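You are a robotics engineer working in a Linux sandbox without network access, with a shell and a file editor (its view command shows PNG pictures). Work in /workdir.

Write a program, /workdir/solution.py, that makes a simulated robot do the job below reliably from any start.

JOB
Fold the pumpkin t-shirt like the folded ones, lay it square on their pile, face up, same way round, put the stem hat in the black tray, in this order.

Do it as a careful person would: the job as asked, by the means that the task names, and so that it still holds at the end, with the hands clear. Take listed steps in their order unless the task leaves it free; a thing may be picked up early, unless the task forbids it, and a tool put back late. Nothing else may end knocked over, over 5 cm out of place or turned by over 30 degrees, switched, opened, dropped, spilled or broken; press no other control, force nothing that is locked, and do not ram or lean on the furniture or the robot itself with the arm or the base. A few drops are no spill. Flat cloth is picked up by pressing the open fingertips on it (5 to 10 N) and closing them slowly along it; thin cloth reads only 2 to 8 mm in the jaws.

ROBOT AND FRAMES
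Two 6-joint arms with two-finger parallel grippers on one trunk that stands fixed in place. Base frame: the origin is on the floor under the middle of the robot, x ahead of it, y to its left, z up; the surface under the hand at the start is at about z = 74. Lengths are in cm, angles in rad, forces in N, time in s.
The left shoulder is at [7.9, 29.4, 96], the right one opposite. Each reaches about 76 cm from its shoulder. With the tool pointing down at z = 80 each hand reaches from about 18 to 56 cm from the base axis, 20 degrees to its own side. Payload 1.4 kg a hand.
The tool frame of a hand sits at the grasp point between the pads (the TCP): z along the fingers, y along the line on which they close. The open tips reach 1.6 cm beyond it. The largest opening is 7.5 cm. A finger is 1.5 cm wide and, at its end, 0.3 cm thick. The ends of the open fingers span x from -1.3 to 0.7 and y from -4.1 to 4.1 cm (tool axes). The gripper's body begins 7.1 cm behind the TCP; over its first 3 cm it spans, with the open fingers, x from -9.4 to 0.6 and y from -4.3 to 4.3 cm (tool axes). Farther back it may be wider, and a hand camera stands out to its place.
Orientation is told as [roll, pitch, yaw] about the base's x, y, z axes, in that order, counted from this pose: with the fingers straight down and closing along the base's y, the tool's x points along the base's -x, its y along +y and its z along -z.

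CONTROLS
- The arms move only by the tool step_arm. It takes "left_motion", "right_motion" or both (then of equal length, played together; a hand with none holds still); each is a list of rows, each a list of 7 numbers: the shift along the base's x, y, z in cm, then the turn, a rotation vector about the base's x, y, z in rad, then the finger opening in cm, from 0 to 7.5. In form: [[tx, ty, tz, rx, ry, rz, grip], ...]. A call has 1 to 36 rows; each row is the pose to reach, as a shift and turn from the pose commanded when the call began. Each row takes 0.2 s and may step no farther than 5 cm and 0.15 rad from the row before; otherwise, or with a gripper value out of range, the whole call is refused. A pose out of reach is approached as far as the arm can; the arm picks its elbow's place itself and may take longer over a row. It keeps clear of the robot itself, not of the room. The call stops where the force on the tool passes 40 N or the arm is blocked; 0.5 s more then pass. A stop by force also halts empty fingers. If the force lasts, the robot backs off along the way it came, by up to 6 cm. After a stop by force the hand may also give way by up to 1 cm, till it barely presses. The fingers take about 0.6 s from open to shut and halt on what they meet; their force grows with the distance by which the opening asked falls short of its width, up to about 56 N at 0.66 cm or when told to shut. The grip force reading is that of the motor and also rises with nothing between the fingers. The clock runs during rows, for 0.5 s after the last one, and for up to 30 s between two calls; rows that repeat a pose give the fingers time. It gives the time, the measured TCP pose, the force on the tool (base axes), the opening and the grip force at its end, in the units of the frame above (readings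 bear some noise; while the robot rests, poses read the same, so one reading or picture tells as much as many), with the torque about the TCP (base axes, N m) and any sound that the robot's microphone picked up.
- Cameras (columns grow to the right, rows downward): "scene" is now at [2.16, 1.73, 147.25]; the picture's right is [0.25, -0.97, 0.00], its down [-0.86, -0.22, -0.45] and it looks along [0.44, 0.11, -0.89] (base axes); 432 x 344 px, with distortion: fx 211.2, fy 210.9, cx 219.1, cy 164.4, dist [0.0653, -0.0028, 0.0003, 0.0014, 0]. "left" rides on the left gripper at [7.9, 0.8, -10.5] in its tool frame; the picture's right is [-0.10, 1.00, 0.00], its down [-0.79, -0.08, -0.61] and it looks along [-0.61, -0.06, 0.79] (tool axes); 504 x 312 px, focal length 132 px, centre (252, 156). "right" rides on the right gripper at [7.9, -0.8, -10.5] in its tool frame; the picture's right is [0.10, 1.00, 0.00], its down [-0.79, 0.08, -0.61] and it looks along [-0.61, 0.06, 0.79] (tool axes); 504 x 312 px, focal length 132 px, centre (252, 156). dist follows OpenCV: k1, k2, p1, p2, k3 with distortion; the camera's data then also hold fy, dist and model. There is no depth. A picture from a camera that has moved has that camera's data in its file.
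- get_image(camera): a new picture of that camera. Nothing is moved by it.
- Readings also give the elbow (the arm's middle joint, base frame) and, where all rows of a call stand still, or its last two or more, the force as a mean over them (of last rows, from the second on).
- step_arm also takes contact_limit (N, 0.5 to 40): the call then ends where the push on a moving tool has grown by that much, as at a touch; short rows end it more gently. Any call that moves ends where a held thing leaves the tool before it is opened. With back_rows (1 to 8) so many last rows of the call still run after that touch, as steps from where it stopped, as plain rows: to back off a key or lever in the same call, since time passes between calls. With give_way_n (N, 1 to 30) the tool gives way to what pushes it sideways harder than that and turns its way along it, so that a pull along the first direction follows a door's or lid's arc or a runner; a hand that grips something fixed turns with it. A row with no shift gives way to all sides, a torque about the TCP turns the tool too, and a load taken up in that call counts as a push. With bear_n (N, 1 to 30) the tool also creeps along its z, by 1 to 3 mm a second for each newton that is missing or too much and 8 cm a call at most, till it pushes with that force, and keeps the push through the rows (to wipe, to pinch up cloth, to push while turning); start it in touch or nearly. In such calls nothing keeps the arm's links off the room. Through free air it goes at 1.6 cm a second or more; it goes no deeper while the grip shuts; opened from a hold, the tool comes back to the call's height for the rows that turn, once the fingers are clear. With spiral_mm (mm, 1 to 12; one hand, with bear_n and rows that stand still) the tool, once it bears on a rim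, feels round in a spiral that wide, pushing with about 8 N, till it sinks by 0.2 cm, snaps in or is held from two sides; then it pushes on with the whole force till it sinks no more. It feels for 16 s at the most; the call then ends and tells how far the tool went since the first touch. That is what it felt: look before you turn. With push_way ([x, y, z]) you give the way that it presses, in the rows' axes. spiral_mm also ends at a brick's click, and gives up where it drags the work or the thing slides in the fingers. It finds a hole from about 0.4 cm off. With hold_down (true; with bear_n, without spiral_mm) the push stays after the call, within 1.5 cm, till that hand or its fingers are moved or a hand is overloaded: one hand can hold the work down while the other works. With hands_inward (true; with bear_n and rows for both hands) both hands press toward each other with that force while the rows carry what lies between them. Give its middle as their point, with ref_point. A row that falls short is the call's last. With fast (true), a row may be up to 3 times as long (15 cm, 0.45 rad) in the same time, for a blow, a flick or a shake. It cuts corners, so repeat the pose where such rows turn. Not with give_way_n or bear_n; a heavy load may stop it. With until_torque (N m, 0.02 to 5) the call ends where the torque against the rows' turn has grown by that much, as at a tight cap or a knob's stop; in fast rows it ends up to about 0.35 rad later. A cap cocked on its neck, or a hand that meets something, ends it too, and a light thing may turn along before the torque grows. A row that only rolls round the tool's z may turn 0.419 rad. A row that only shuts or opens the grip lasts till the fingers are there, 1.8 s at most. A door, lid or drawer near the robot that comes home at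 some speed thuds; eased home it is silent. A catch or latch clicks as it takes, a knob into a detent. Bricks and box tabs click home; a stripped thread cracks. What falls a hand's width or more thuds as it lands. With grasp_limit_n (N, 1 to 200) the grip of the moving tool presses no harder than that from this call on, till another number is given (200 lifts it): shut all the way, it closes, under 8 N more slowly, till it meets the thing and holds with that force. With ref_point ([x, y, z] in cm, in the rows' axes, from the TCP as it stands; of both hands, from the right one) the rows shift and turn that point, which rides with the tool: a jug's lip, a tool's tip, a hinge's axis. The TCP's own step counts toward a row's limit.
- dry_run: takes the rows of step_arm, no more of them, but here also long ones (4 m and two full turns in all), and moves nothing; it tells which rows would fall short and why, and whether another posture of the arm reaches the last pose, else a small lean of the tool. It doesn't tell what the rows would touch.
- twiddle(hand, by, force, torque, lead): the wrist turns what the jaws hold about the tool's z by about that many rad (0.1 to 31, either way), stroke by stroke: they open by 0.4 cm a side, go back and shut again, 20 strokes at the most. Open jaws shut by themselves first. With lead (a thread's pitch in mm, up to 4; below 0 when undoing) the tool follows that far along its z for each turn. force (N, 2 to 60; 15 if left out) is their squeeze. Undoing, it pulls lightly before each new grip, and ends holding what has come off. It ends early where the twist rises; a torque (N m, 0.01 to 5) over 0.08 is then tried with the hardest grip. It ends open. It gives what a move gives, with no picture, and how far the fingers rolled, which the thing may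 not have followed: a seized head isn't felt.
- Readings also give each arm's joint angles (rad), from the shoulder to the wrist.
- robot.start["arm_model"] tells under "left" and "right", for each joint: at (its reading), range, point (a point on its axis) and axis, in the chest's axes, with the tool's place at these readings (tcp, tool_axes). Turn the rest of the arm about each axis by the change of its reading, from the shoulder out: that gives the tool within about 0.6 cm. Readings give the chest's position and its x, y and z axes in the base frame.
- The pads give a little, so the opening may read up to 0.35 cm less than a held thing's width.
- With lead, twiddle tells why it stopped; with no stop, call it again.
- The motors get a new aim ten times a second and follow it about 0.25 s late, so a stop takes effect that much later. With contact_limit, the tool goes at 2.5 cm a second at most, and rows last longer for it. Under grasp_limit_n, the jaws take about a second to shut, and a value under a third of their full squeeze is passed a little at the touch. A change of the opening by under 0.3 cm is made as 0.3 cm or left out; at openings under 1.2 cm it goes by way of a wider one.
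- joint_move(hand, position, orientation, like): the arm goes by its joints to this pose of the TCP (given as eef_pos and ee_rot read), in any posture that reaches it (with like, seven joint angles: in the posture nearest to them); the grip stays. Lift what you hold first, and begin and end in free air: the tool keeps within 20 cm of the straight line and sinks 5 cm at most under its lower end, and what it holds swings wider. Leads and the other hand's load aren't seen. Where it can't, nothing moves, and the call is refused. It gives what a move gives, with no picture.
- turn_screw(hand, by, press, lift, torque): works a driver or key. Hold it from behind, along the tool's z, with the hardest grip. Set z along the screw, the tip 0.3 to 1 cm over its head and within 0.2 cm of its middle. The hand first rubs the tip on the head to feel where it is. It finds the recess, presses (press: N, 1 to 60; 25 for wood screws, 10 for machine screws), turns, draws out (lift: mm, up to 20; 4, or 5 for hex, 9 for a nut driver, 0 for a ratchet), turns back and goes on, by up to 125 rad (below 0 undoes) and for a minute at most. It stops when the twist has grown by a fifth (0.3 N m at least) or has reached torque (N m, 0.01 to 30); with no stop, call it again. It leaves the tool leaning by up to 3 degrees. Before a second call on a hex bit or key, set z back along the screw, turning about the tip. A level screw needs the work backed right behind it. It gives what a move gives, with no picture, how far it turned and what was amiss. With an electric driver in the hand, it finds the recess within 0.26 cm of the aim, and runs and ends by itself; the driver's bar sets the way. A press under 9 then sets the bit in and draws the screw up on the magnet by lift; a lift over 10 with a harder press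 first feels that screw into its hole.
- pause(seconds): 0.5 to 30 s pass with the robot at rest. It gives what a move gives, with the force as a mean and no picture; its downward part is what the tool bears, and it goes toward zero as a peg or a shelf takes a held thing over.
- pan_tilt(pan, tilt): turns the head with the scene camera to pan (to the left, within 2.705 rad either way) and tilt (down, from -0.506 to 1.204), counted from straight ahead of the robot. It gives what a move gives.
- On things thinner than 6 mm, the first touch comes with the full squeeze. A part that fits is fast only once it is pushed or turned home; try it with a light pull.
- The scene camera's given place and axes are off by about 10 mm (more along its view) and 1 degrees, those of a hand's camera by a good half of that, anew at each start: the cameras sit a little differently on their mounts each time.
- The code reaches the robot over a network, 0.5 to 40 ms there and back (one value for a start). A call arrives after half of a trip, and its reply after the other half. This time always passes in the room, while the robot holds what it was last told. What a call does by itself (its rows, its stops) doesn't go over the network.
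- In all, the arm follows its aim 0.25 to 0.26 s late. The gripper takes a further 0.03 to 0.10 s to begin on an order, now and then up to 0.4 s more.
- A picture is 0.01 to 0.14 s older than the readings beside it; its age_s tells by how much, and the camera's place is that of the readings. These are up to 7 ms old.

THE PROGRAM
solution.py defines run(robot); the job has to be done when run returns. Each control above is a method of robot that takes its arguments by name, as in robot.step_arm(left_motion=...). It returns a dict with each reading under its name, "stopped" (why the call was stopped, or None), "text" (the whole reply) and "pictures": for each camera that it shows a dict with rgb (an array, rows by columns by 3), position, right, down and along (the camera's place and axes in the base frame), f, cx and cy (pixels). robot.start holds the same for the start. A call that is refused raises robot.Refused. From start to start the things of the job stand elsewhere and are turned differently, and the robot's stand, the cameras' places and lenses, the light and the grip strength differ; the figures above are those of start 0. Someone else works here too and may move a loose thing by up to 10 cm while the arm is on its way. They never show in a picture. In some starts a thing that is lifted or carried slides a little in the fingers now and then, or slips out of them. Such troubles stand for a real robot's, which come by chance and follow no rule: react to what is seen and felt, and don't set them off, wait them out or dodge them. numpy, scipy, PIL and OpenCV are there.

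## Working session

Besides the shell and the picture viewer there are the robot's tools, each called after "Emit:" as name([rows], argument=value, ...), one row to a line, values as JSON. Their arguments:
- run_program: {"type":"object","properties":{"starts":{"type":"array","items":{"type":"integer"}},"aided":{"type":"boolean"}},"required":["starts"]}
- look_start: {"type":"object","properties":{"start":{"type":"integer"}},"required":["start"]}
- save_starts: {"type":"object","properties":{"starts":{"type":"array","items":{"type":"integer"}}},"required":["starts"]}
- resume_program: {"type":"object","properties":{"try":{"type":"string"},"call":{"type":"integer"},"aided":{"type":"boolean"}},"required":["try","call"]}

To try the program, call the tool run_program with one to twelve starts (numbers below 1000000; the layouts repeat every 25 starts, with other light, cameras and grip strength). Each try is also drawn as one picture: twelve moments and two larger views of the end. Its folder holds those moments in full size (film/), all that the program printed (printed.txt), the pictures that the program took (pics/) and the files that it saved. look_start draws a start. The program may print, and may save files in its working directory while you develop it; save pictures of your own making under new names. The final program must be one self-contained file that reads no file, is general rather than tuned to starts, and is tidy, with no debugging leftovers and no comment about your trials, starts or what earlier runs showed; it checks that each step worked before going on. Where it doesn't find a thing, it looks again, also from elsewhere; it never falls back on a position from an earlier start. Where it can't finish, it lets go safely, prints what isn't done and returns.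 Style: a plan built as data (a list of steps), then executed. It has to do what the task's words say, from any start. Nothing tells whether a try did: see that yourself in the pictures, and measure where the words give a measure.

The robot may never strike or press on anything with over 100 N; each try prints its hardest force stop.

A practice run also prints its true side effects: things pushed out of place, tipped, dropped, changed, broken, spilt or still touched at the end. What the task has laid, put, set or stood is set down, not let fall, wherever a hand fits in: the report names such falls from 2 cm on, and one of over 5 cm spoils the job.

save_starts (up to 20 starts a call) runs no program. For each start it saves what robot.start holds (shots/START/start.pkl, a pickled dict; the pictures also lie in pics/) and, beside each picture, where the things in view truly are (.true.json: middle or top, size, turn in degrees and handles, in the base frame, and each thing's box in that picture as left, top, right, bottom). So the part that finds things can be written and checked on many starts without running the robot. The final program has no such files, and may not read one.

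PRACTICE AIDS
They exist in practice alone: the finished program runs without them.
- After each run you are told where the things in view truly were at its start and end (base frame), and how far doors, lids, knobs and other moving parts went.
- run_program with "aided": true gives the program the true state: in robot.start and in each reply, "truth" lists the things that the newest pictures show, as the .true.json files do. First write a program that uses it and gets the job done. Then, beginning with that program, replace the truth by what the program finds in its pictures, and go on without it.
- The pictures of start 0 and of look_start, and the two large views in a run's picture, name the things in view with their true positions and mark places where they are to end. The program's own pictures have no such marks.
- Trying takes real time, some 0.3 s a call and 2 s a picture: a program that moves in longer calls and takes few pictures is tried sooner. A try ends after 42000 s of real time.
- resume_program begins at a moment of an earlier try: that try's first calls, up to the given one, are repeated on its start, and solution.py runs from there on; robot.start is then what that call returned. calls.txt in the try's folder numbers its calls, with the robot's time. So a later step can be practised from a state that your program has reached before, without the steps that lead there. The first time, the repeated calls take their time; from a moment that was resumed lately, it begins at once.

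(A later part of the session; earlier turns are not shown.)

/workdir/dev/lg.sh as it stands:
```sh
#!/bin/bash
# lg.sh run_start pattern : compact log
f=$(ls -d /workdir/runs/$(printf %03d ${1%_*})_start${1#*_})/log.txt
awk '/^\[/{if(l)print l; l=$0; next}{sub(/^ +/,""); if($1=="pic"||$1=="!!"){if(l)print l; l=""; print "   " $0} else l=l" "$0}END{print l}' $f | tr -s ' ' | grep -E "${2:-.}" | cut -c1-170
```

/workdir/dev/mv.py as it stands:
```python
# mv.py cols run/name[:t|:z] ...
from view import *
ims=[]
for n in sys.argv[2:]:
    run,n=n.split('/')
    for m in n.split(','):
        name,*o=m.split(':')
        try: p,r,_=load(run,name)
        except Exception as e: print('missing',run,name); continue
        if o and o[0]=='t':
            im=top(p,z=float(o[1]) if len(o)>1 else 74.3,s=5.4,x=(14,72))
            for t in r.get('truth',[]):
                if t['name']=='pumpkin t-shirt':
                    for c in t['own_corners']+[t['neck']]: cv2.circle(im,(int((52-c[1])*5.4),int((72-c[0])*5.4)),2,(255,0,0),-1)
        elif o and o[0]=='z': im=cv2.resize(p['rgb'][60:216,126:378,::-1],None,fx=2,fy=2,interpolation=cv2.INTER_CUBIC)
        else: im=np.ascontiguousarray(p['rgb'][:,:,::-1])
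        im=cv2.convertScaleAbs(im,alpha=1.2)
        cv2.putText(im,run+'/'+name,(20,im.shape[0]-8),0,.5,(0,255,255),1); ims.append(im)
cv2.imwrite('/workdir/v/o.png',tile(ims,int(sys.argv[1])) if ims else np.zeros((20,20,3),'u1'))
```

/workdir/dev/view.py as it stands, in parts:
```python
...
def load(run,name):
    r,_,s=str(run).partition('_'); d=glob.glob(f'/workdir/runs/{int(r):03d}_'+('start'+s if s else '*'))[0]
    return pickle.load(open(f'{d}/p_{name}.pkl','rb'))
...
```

View /workdir/v/o.png

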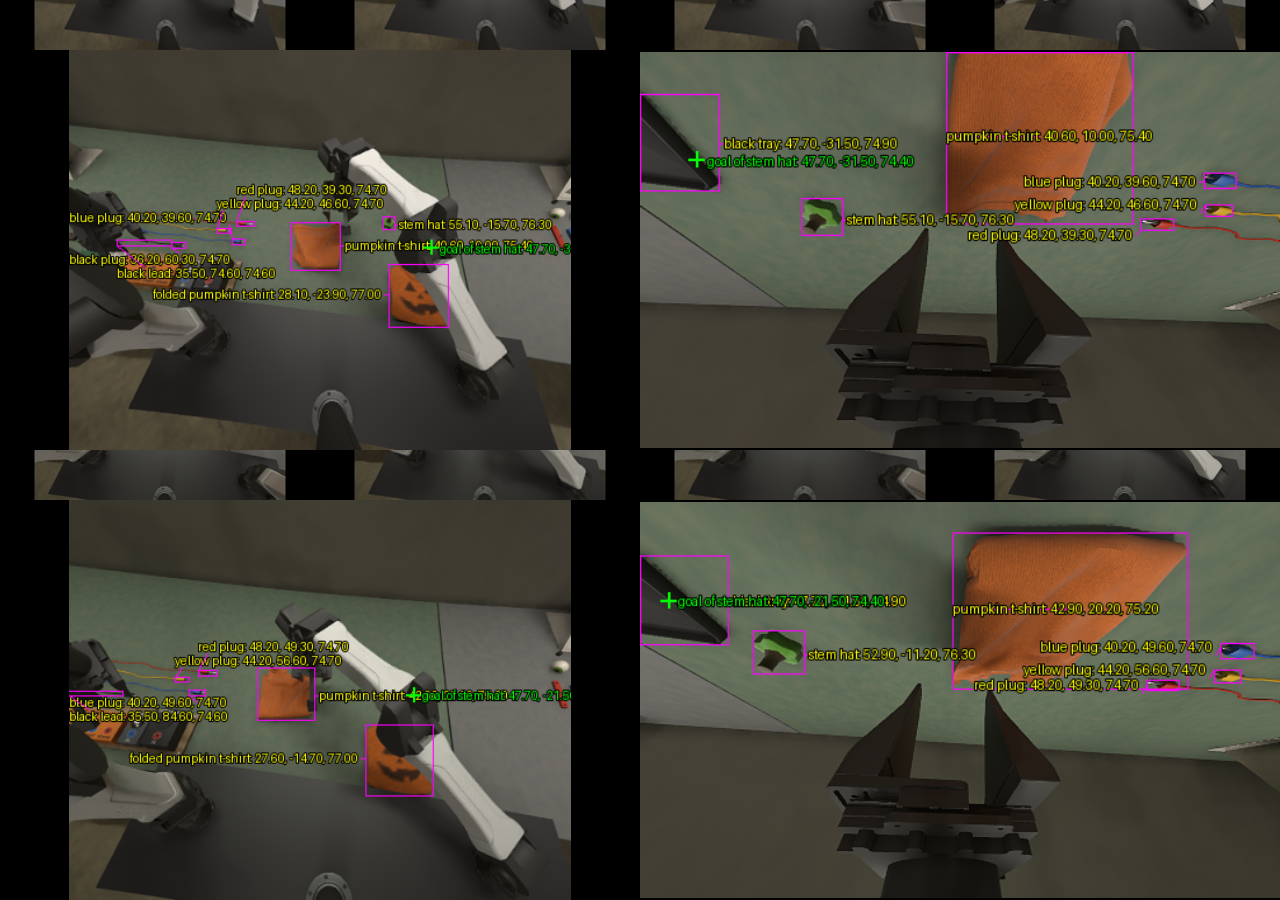

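```bash
cd /workdir/dev && python3 mv.py 3 13_6/blh:z,bl0:z,bl1:z 13_1/blh:z,bl0:z,bl1:z 13_0/blh:z,bl0:z,bl1:z && for s in 6 1 0; do ./lg.sh 13_$s 'aim|press|pinch|ease|mount' | cut -c1-140; echo; done
```

```text
 !! mount left [-0.21486289 0.46383075 -0.34742213]
 !! mount right [-0.13444018 0.10120867 -0.43819308]
 !! aim left [-0.2 1.5 0. ] 0.97 e -1.63 side 0.38 z -1.91
 !! aim left [-0.4 1.6 0. ] 0.99 e 0.04 side 0.89 z -0.38
 !! aim left [-0.8 1.4 0. ] 0.99 e 0.03 side 0.09 z 1.1
[13.1] press l [52.07 43.25 74.04] [ 0. -2.3 -1.4] F [2.1, -0.3, 2.3] o 3.64 0.1 cmd [52.45 43.4 74.04]
[14.8] pinch l [52.25 42.23 74.09] [ 0.3 -3.1 -1.2] F [1.9, 2.2, 4.6] o 0.24 38.9 cmd [52.4 41.42 74.09]
[15.7] ease l [51.72 41.26 74.65] [-0.1 -1.9 -1.6] F [3.1, 1.3, -1.5] o 0.24 39.0 cmd [52.39 41.12 76.59]
 !! aim left [ 0.7 -2.3 0. ] 0.97 e -1.57 side 0.56 z -3.68
 !! aim left [ 0.5 -2.8 0. ] 0.98 e -1.05 side 0.2 z -0.24
 !! aim left [ 0.3 -3.1 0. ] 0.98 e -0.38 side 0.32 z 0.03
 !! aim left [ 0.3 -3.3 0. ] 0.97 e -0.4 side 0.22 z 0.03
[29.8] press l [52.7 -4.35 75.32] [ 0.4 -23.2 -13.1] F [2.4, -0.8, 5.0] o 2.8 0.8 cmd [51.6 -4.37 75.32]
[31.6] pinch l [52.99 -3.81 75.25] [ -0.6 -24.2 -12.7] F [-0.9, -0.5, 4.8] o 0.0 39.2 cmd [51.96 -2.86 75.25]
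[32.5] ease l [52.42 -3.02 75.43] [ 0.1 -22.3 -12.9] F [2.6, -1.4, 0.0] o 0.0 39.2 cmd [52.02 -2.56 77.75]

 !! mount left [-0.73686473 0.37264366 -0.08274509]
 !! mount right [-0.16971663 0.48614163 0.03960233]
 !! aim left [0. 1.4 0. ] 0.98 e -1.53 side 0.04 z -2.09
 !! aim left [-0.4 1.4 0. ] 0.99 e -0.0 side 0.33 z -0.24
[13.1] press l [51.43 48.71 74.11] [ 0.5 -2.7 -0.8] F [2.3, 0.9, 1.7] o 3.65 0.1 cmd [51. 48.68 74.11]
[14.9] pinch l [51.29 47.53 74.13] [ 0.8 -2.9 -1. ] F [0.6, 1.3, 4.4] o 0.19 31.7 cmd [50.97 46.73 74.13]
[15.8] ease l [50.71 46.73 74.52] [ 0.2 -1.3 -1.2] F [2.6, 1.0, -0.6] o 0.19 31.0 cmd [50.97 46.43 76.63]
 !! aim left [-0.3 -1.7 0. ] 0.99 e -1.23 side 0.45 z -3.15
 !! aim left [-0.3 -2.1 0. ] 0.99 e -0.51 side 0.59 z -0.58
 !! aim left [-0.5 -2.1 0. ] 0.99 e -0.12 side 0.13 z 0.64
[29.2] press l [50.3 1.45 74.68] [ -0.4 -12.9 0.8] F [0.2, -0.1, 5.1] o 3.34 0.3 cmd [49.9 1.66 74.68]
[30.9] pinch l [50.47 2.4 74.7 ] [ -1.2 -13.7 1. ] F [1.2, -0.6, 5.3] o 0.43 7.4 cmd [49.88 3.49 74.7 ]
[31.9] ease l [49.96 3.36 74.95] [ -0.1 -12. 0.9] F [1.9, -0.7, 0.5] o 0.42 6.7 cmd [49.88 3.79 77.2 ]

 !! mount left [-0.25754063 0.58842857 0.97487148]
 !! mount right [-0.29258296 0.22598917 0.52973863]
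 !! aim left [-0.1 1.3 0. ] 0.98 e -1.15 side 0.53 z -2.75
 !! aim left [-0.3 1.5 0. ] 0.98 e -0.31 side 0.01 z 0.26
 !! aim left [-0.4 1.5 0. ] 0.98 e -0.12 side 0.07 z 0.22
[11.2] press l [49.02 42.27 74.13] [ 0.6 -0.4 0. ] F [-1.3, -0.1, 3.8] o 3.4 0.0 cmd [48.78 42.26 74.13]
[12.9] pinch l [49.07 41.25 74.1 ] [ 1. -0.5 0.2] F [1.6, 1.4, 7.1] o 0.2 56.2 cmd [48.78 40.44 74.1 ]
[13.9] ease l [48.41 40.3 74.53] [ 0.6 1. -0.1] F [1.7, -0.3, -0.3] o 0.2 56.5 cmd [48.78 40.14 76.6 ]
 !! aim left [-0.1 -2.5 0. ] 0.99 e -1.98 side 0.23 z -3.53
 !! aim left [-0.4 -2.7 0. ] 0.99 e -0.73 side 0.08 z 0.3
 !! aim left [-0.4 -2.7 0. ] 0.99 e 0.22 side 0.25 z -0.04
[27.1] press l [49.58 -5.89 74.93] [ -0.8 -20.4 -11.1] F [0.6, -0.4, 4.3] o 4.0 0.1 cmd [48.98 -5.56 74.93]
[28.9] pinch l [50. -4.95 75.02] [ -2.1 -21.5 -11. ] F [1.2, -3.5, 6.5] o 0.05 56.2 cmd [49.4 -3.43 75.02]
[29.8] ease l [49.79 -3.61 75.21] [ -1.1 -19.9 -10.8] F [1.3, -2.1, 0.3] o 0.05 55.6 cmd [49.46 -3.14 77.52]
 !! aim left [ 0.3 -3.8 0. ] 0.98 e -1.42 side 1.25 z -2.36
```

View /workdir/v/o.png

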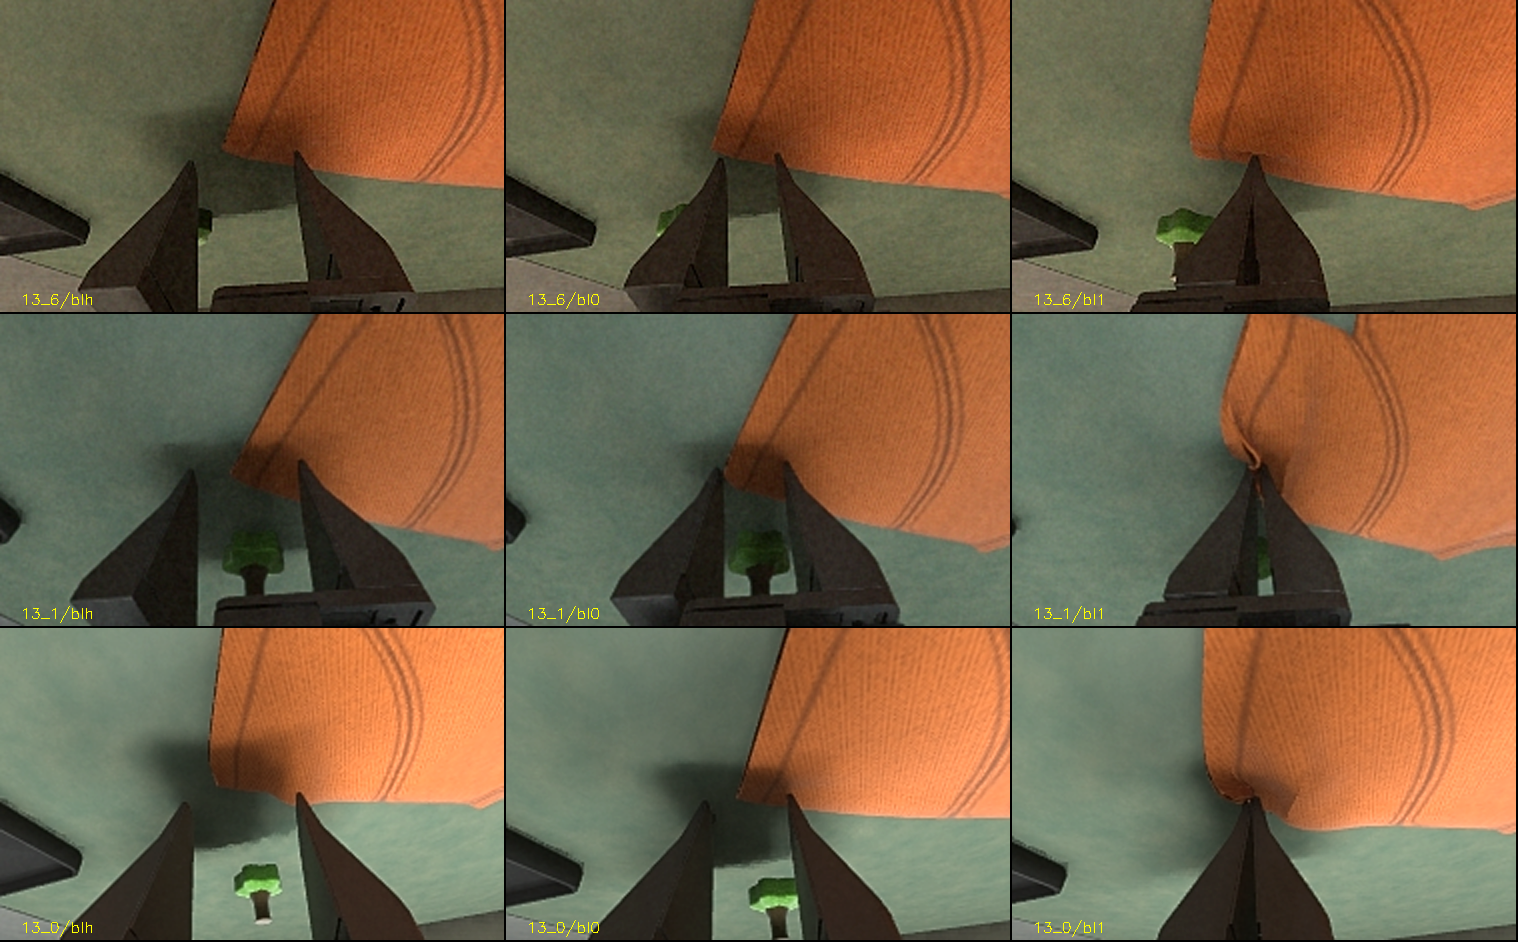

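```bash
cd /workdir/dev && cat > t.py <<'E'
from view import *
from scipy.spatial.transform import Rotation as Rot
R0=np.diag([-1.,1,-1])
np.set_printoptions(precision=1,suppress=True,linewidth=200)
def tipof(l,h):
    R=Rot.from_euler('xyz',l[h+'_ee_rot']).as_matrix()@R0
    return np.array(l[h+'_eef_pos'])+R@[0,0,1.6]
for s in (0,1,4,5,6,7,9,11):
  for n,ci in (('a',2),('b',3)):
    h='right' if n=='b' and s in (4,11) else 'left'
    out=[]
    for nm in (n+h[0]+'0',n+h[0]+'1',n+'2',n+h[0]+'3'):
        try: p,r,l=load(f'13_{s}',nm)
        except: continue
        t=[t for t in r['truth'] if t['name']=='pumpkin t-shirt'][0]
        c=np.array(t['own_corners'][ci]); out.append(f"{nm} {tipof(l,h)} d{c-tipof(l,h)}")
    print(s,' | '.join(out), np.degrees(l[h+'_ee_rot']))
E
python3 t.py
```

```text
0 al0 [49.  42.3 74.1] d[ 0.8 -0.8  0.3] | al1 [48.4 40.3 74.5] d[ 0.8 -0.3  0.1] | a2 [51.1 17.6 77.8] d[0.7 0.7 0.1] | al3 [50.9 15.6 83.6] d[-0.3 -0.7 -8.2] [-0.9 -1.7  0.3]
0 bl0 [49.6 -5.9 74.9] d[ 0.5  2.2 -0.8] | bl1 [49.8 -3.6 75.2] d[-0.1  1.5 -1. ] [ -1.1 -19.9 -10.8]
1 al0 [51.4 48.7 74.1] d[ 0.2 -0.8 -0. ] | al1 [50.7 46.7 74.5] d[-0.  -0.3 -0.4] | a2 [51.5 23.7 78.1] d[-0.1  0.7 -0.5] | al3 [51.  21.8 82.8] d[ 0.1  3.5 -5.8] [-0.5 -0.2 -0.9]
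1 bl0 [50.3  1.5 74.7] d[ 0.9  0.2 -0.3] | bl1 [50.   3.4 74.9] d[0.6 0.8 0.4] [ -0.1 -12.    0.9]
4 al0 [48.6 32.7 74.3] d[ 1.3  0.1 -0.1] | al1 [47.9 30.9 74.6] d[ 1.2  0.1 -0.1] | a2 [49.5  8.2 78.1] d[ 1.  -0.3  0.1] | al3 [48.9  6.7 82. ] d[-0.8 -1.7 -6.2] [-1.5 -2.2  0.2]
4 br0 [ 48.5 -13.5  74.1] d[1.6 0.9 0. ] | br1 [ 48.1 -11.7  74.5] d[ 1.6  0.3 -0.2] | b2 [48.9 11.2 77.3] d[1.  0.6 1.2] | br3 [47.9 12.2 81.9] d[ 0.6  2.9 -5.6] [ 18.6 -19.6  -1.4]
5 al0 [45.8 44.  74.1] d[ 1.1 -0.4  0.1] | al1 [45.3 42.  74.7] d[ 1.  -0.  -0.2] | a2 [49.1 19.8 77.7] d[ 1.   0.3 -0.1] | al3 [48.5 17.8 82. ] d[-0.6 -1.9 -6. ] [-0.2  0.2  2.9]
5 bl0 [48.7 -2.1 74.6] d[ 1.   0.8 -0.5] | bl1 [48.5  0.1 74.8] d[ 0.8  0.  -0.3] | b2 [49.4 22.9 78.1] d[ 0.8 -0.2 -0.5] | bl3 [48.7 25.1 82.6] d[-0.4 -0.6 -6.8] [0.8 0.5 3.9]
6 al0 [52.1 43.2 74. ] d[ 1.3 -0.7  0.1] | al1 [51.7 41.3 74.7] d[ 1.3 -0.2 -0.2] | a2 [53.4 18.5 76.7] d[ 1.2  0.8 -0.1] | al3 [52.8 16.6 82.3] d[ 1.3  0.5 -6.4] [-1.3 -4.9 -1.7]
6 bl0 [52.7 -4.4 75.3] d[-0.5  0.8 -1.2] | bl1 [52.4 -3.  75.4] d[-0.8 -0.6 -1.3] [  0.1 -22.3 -12.9]
7 al0 [48.9 47.6 74.2] d[ 0.9 -1.1  0.1] | al1 [48.2 45.4 74.4] d[ 0.8 -0.4 -0.1] | a2 [50.6 22.6 77.6] d[0.8 0.4 0.1] | al3 [50.5 20.6 82.3] d[-2.2 -1.2 -6.9] [-0.6  0.   0.3]
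7 bl0 [49.9 -0.1 74.6] d[ 0.6  1.6 -0.5] | bl1 [49.2  2.3 74.9] d[ 0.5  0.8 -0.6] | b2 [50.6 25.5 77.8] d[ 0.3  0.1 -0.2] | bl3 [50.5 27.7 82.9] d[-2.3  0.9 -6.8] [0.5 0.2 1.5]
9 al0 [45.8 48.4 74.3] d[ 1.2  0.2 -0.1] | al1 [45.4 46.2 74.7] d[ 1.   0.4 -0.2] | a2 [48.3 23.9 77.8] d[ 1.2  0.1 -0. ] | al3 [48.  21.9 82.5] d[ 0.2  2.3 -5.3] [-0.2  0.2  1.6]
9 bl0 [48.   3.8 74.4] d[ 1.1  0.  -0.3] | bl1 [47.2  5.8 74.5] d[ 0.9 -0.6  0. ] | b2 [48.8 28.7 78.2] d[ 1.2 -0.3 -0.2] | bl3 [48.2 30.7 82.8] d[ 0.5 -0.6 -6.9] [ 0.2 -0.3  3.4]
11 al0 [50.3 33.9 74.2] d[-0.4  0.   0.2] | al1 [49.5 32.  74.7] d[-0.2 -0.1 -0. ] | a2 [52.3 10.1 77.9] d[-0.3  0.8 -0.2] | al3 [51.6  8.5 82.6] d[-0.3  2.3 -4.9] [-3.6 -7.1  0.6]
11 br0 [51.9 -9.6 74.3] d[ 0.3 -0.9 -0.2] | br1 [51.7 -7.4 75.7] d[ 0.1 -1.1 -0.3] | b2 [52.2 13.9 76.8] d[ 0.6 -1.5 -1.1] | br3 [50.1 14.3 80.5] d[ 0.9 -0.7 -5.2] [ 25.9 -26.2  -3.5]
```

```bash
cd /workdir/dev && python3 - <<'E'
from view import *
p,r,l=load('13_4','al0'); print(l['text']); print(l.keys())
E
./lg.sh 13_4 | grep -v pic | head -32 | cut -c1-130; cat fake.py
```

```text
time_s: 10.1
left_eef_pos: [48.55, 32.68, 75.85]
left_ee_rot: [0.007, -0.016, 0.005]
left_force: [-1.4, 0.7, 3.1]
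left_mean force: [-0.32, -0.14, 1.65]
left_wrist_torque: [-0.03, -0.02, -0.03]
left_opening: 3.3
left_finger_force: 0.0
left_joint angles: [-0.056, 0.976, 0.0, 1.279, 0.871, 1.576, -0.051]
left_elbow: [29.79, 31.27, 110.8]
right_eef_pos: [30.36, -22.59, 89.35]
right_ee_rot: [0.242, -0.244, 0.752]
right_force: [0.7, -0.6, 0.5]
right_mean force: [0.39, 0.26, -0.17]
right_wrist_torque: [0.0, -0.01, 0.01]
right_opening: 2.97
right_finger_force: 0.0
right_joint angles: [0.173, 0.063, 0.0, 2.108, 0.902, 1.236, -0.599]
right_elbow: [9.6, -29.4, 122.31]
left joints allow a turn about the tool's z of: [2.094, -2.094]
chest position: [0.01, -0.01, 95.99]
chest axes: [[1.0, 0.0, 0.0001], [0.0, 1.0, 0.0], [-0.0001, 0.0, 1.0]]
head pan, tilt: [0.15, 1.049]
dict_keys(['stopped', 'text', 'time_s', 'left_eef_pos', 'left_ee_rot', 'left_force', 'left_mean force', 'left_wrist_torque', 'left_opening', 'left_finger_force', 'left_joint angles', 'left_elbow', 'right_eef_pos', 'right_ee_rot', 'right_force', 'right_mean force', 'right_wrist_torque', 'right_opening', 'right_finger_force', 'right_joint angles', 'right_elbow', "left joints allow a turn about the tool's z of", 'chest position', 'chest axes', 'head pan, tilt', 'truth'])
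[2.9] cal l [30.46 18.4 81.39] [-0.2 -0.1 0.3] F [0.1, 0.1, -0.2] o 5.49 0.1 cmd [30.42 18.64 81. ] r [30.16 0.26 81.37] [0.2 0.4 
 !! mount left [-0.54707197 -0.28609136 0.51682832]
 !! mount right [-0.89489413 -0.22538879 1.24284209]
[4.8] aside r [ 30.42 -22. 87.83] [ 13.8 -14.1 43.1] F [0.0, 0.6, -0.9] o 2.97 0.1 cmd [ 30. -22. 88.]
[7.0] over l [49.67 32.11 78.31] [ 0.3 -0.7 0.5] F [-1.4, 0.0, 0.2] o 5.49 0.1 cmd [49.43 32.07 77.4 ]
 !! aim left [-1. 0.8 0. ] 0.99 e -0.77 side 1.24 z -2.91
[8.0] align l [48.66 32.71 75.61] [ 0.3 -1. 0.4] F [-0.4, -0.1, 0.9] o 5.49 0.0 cmd [48.18 32.83 74.49]
 !! aim left [-0.9 0.8 0. ] 0.99 e -0.16 side 0.13 z -0.21
[10.1] press l [48.58 32.69 74.25] [ 0.4 -0.9 0.3] F [-1.4, 0.7, 3.1] o 3.3 0.0 cmd [48.18 32.83 74.25]
[11.9] pinch l [48.6 31.82 74.24] [ 1. -0.8 0.2] F [-1.4, 1.6, 6.0] o 0.18 52.9 cmd [48.19 31.04 74.24]
[12.8] ease l [47.91 30.87 74.64] [0.5 0.7 0.3] F [2.3, 0.1, -1.6] o 0.18 53.2 cmd [48.2 30.74 76.74]
[17.6] arc l [49.55 8.21 78.06] [-2.4 -4.1 0.3] F [-0.1, 0.2, 1.0] o 0.18 53.2 cmd [49.03 8.58 76.54]
[19.5] open l [48.93 6.7 81.98] [-1.5 -2.2 0.2] F [1.2, -1.1, 0.1] o 2.49 0.1 cmd [48.86 6.68 82.53]
[21.8] aside l [35.33 41.19 87.29] [-8.3 -6.1 20.9] F [-0.7, 0.0, -1.2] o 3.09 0.0 cmd [36. 42. 88.]
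[24.1] over r [ 50.99 -11.48 78.58] [ 0.9 -3.3 1.9] F [0.6, -0.3, 0.1] o 5.49 0.1 cmd [ 50.36 -11.53 77.4 ]
 !! aim right [-2.9 -2.1 0. ] 0.96 e -2.04 side 3.59 z -3.18
[25.3] align r [ 46.86 -13.52 74.52] [ 0.8 -2.7 1.8] F [-3.0, -1.5, 0.3] o 5.49 0.0 cmd [ 46.83 -13.67 74.22]
 !! aim right [-0.6 -1.3 0. ] 0.95 e 0.6 side 2.92 z 0.88
[26.2] align r [ 50.42 -12.52 75.78] [ 1. -3.3 1.9] F [1.2, 0.8, 0.2] o 5.49 0.0 cmd [ 49.73 -12.98 75.1 ]
 !! aim right [-1.2 -1.8 0. ] 0.98 e -0.77 side 1.28 z -0.38
[27.2] align r [ 48.46 -13.44 74.24] [ 0.5 -1.9 1.9] F [0.8, 0.9, 0.4] o 5.49 0.1 cmd [ 48.47 -13.79 74.71]
 !! aim right [-1.6 -1.8 0. ] 0.96 e 0.11 side 0.3 z 1.16
[29.3] press r [ 48.53 -13.46 74.06] [ 0.5 -2.2 1.9] F [-1.9, 0.0, 4.2] o 3.81 0.2 cmd [ 48.47 -13.79 74.06]
[31.1] pinch r [ 48.86 -12.05 74.12] [ 0.4 -2.9 1.6] F [-1.3, -2.3, 4.5] o 0.21 47.9 cmd [ 48.4 -11.74 74.12]
[32.0] ease r [ 48.07 -11.74 74.51] [-0.1 -1.3 1.8] F [-1.3, -1.2, -1.5] o 0.21 47.3 cmd [ 48.4 -11.44 76.62]
[36.8] arc r [48.9 11.17 77.31] [ 18. -19.5 -1.1] F [-2.7, -3.0, -0.6] o 0.21 47.3 cmd [48.64 11.03 76.42]
[38.7] open r [47.91 12.19 81.93] [ 18.6 -19.6 -1.4] F [3.5, 3.8, -0.3] o 2.46 0.0 cmd [47.32 11.81 82.02]
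[41.2] aside r [ 30.68 -21.68 88.4 ] [ 14. -14.6 42.9] F [1.1, 0.6, 0.2] o 3.06 0.0 cmd [ 30. -22. 88.]
[41.9] aside l [36.12 41.51 87.86] [-8.2 -7.6 20.9] F [0.0, -0.5, -1.0] o 3.09 0.1 cmd [36. 42. 88.]
[44.4] park l [24.5 49.64 98.22] [ -0.8 -17. 45.3] F [0.2, -0.7, -0.4] o 3.99 0.1 cmd [24. 50. 98.] r [ 24.44 -44.55 98.25] [ -2.3
[48.2] over l [55.45 8.74 77.44] [ -1.5 -30.3 2.5] F [-0.1, -0.4, 0.4] o 4.59 0.1 cmd [54.8 9.2 75.9]
[50.1] press l [55.36 8.78 75.3 ] [ -1.4 -30.2 2.4] F [0.7, -0.2, 0.5] o 4.59 0.0 cmd [54.8 9.2 75.3]
# offline smoke test: an ideal robot that returns saved pictures
import sys,pickle,glob,json,os,numpy as np,runpy
from scipy.spatial.transform import Rotation as Rot
class Fake:
    class Refused(Exception): pass
    def __init__(s,n):
        s.start=pickle.load(open(f'/workdir/shots/{n}/start.pkl','rb')); s.start['truth']=json.load(open(glob.glob(f'/workdir/shots/{n}/pics/*scene.true.json')[0]))['things']
        s.s=dict(s.start); s.s['stopped']=None; s.s['text']=''
    def step_arm(s,**kw):
        s.s=dict(s.s); n=None
        for h in ('left','right'):
            m=kw.get(h+'_motion')
            if m is None: continue
            m=np.array(m); assert len(m)<=36 and n in (None,len(m)); n=len(m)
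            full=np.vstack([np.zeros(7),m]); st=np.linalg.norm(np.diff(full[:,:3],axis=0),axis=1).max(); r=Rot.from_rotvec(full[:,3:6]); tr=(r[1:]*r[:-1].inv()).magnitude().max()
            assert st<=5 and tr<=.15 and m[:,6].min()>=0 and m[:,6].max()<=7.5,(st,tr)
            s.s[h+'_eef_pos']=list(np.array(s.s[h+'_eef_pos'])+m[-1,:3]); s.s[h+'_ee_rot']=list((Rot.from_rotvec(m[-1,3:6])*Rot.from_euler('xyz',s.s[h+'_ee_rot'])).as_euler('xyz'))
            s.s[h+'_opening']=max(.25,m[-1,6])
            if 'bear_n' in kw: s.s[h+'_eef_pos'][2]=75.8
        s.s['time_s']+=.2*n+.5; return s.s
    def get_image(s,camera): return s.s
    def pan_tilt(s,**k): return s.s
    def pause(s,**k): return s.s
    def dry_run(s,**k): return {'text':'all rows reachable'}
os.makedirs('/tmp/f',exist_ok=True); os.chdir('/tmp/f')
for n in sys.argv[1:]:
    g=runpy.run_path('/workdir/solution.py'); G=g['run'].__globals__
    G['match']=lambda *a,**k:(np.zeros(3),1.); G['mount_error']=lambda *a:np.zeros(3)
    def rect(P,deg,G=G):
        F=G['Frame']([35,r.start['truth'][0]['centre'][1]],deg); F.size=np.array([20.,18]); return F
    if 'blob' in G: G['blob']=lambda *a:None; G['rect']=rect
    r=Fake(n); g['run'](r); print(n,'t',round(r.s['time_s']))
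```

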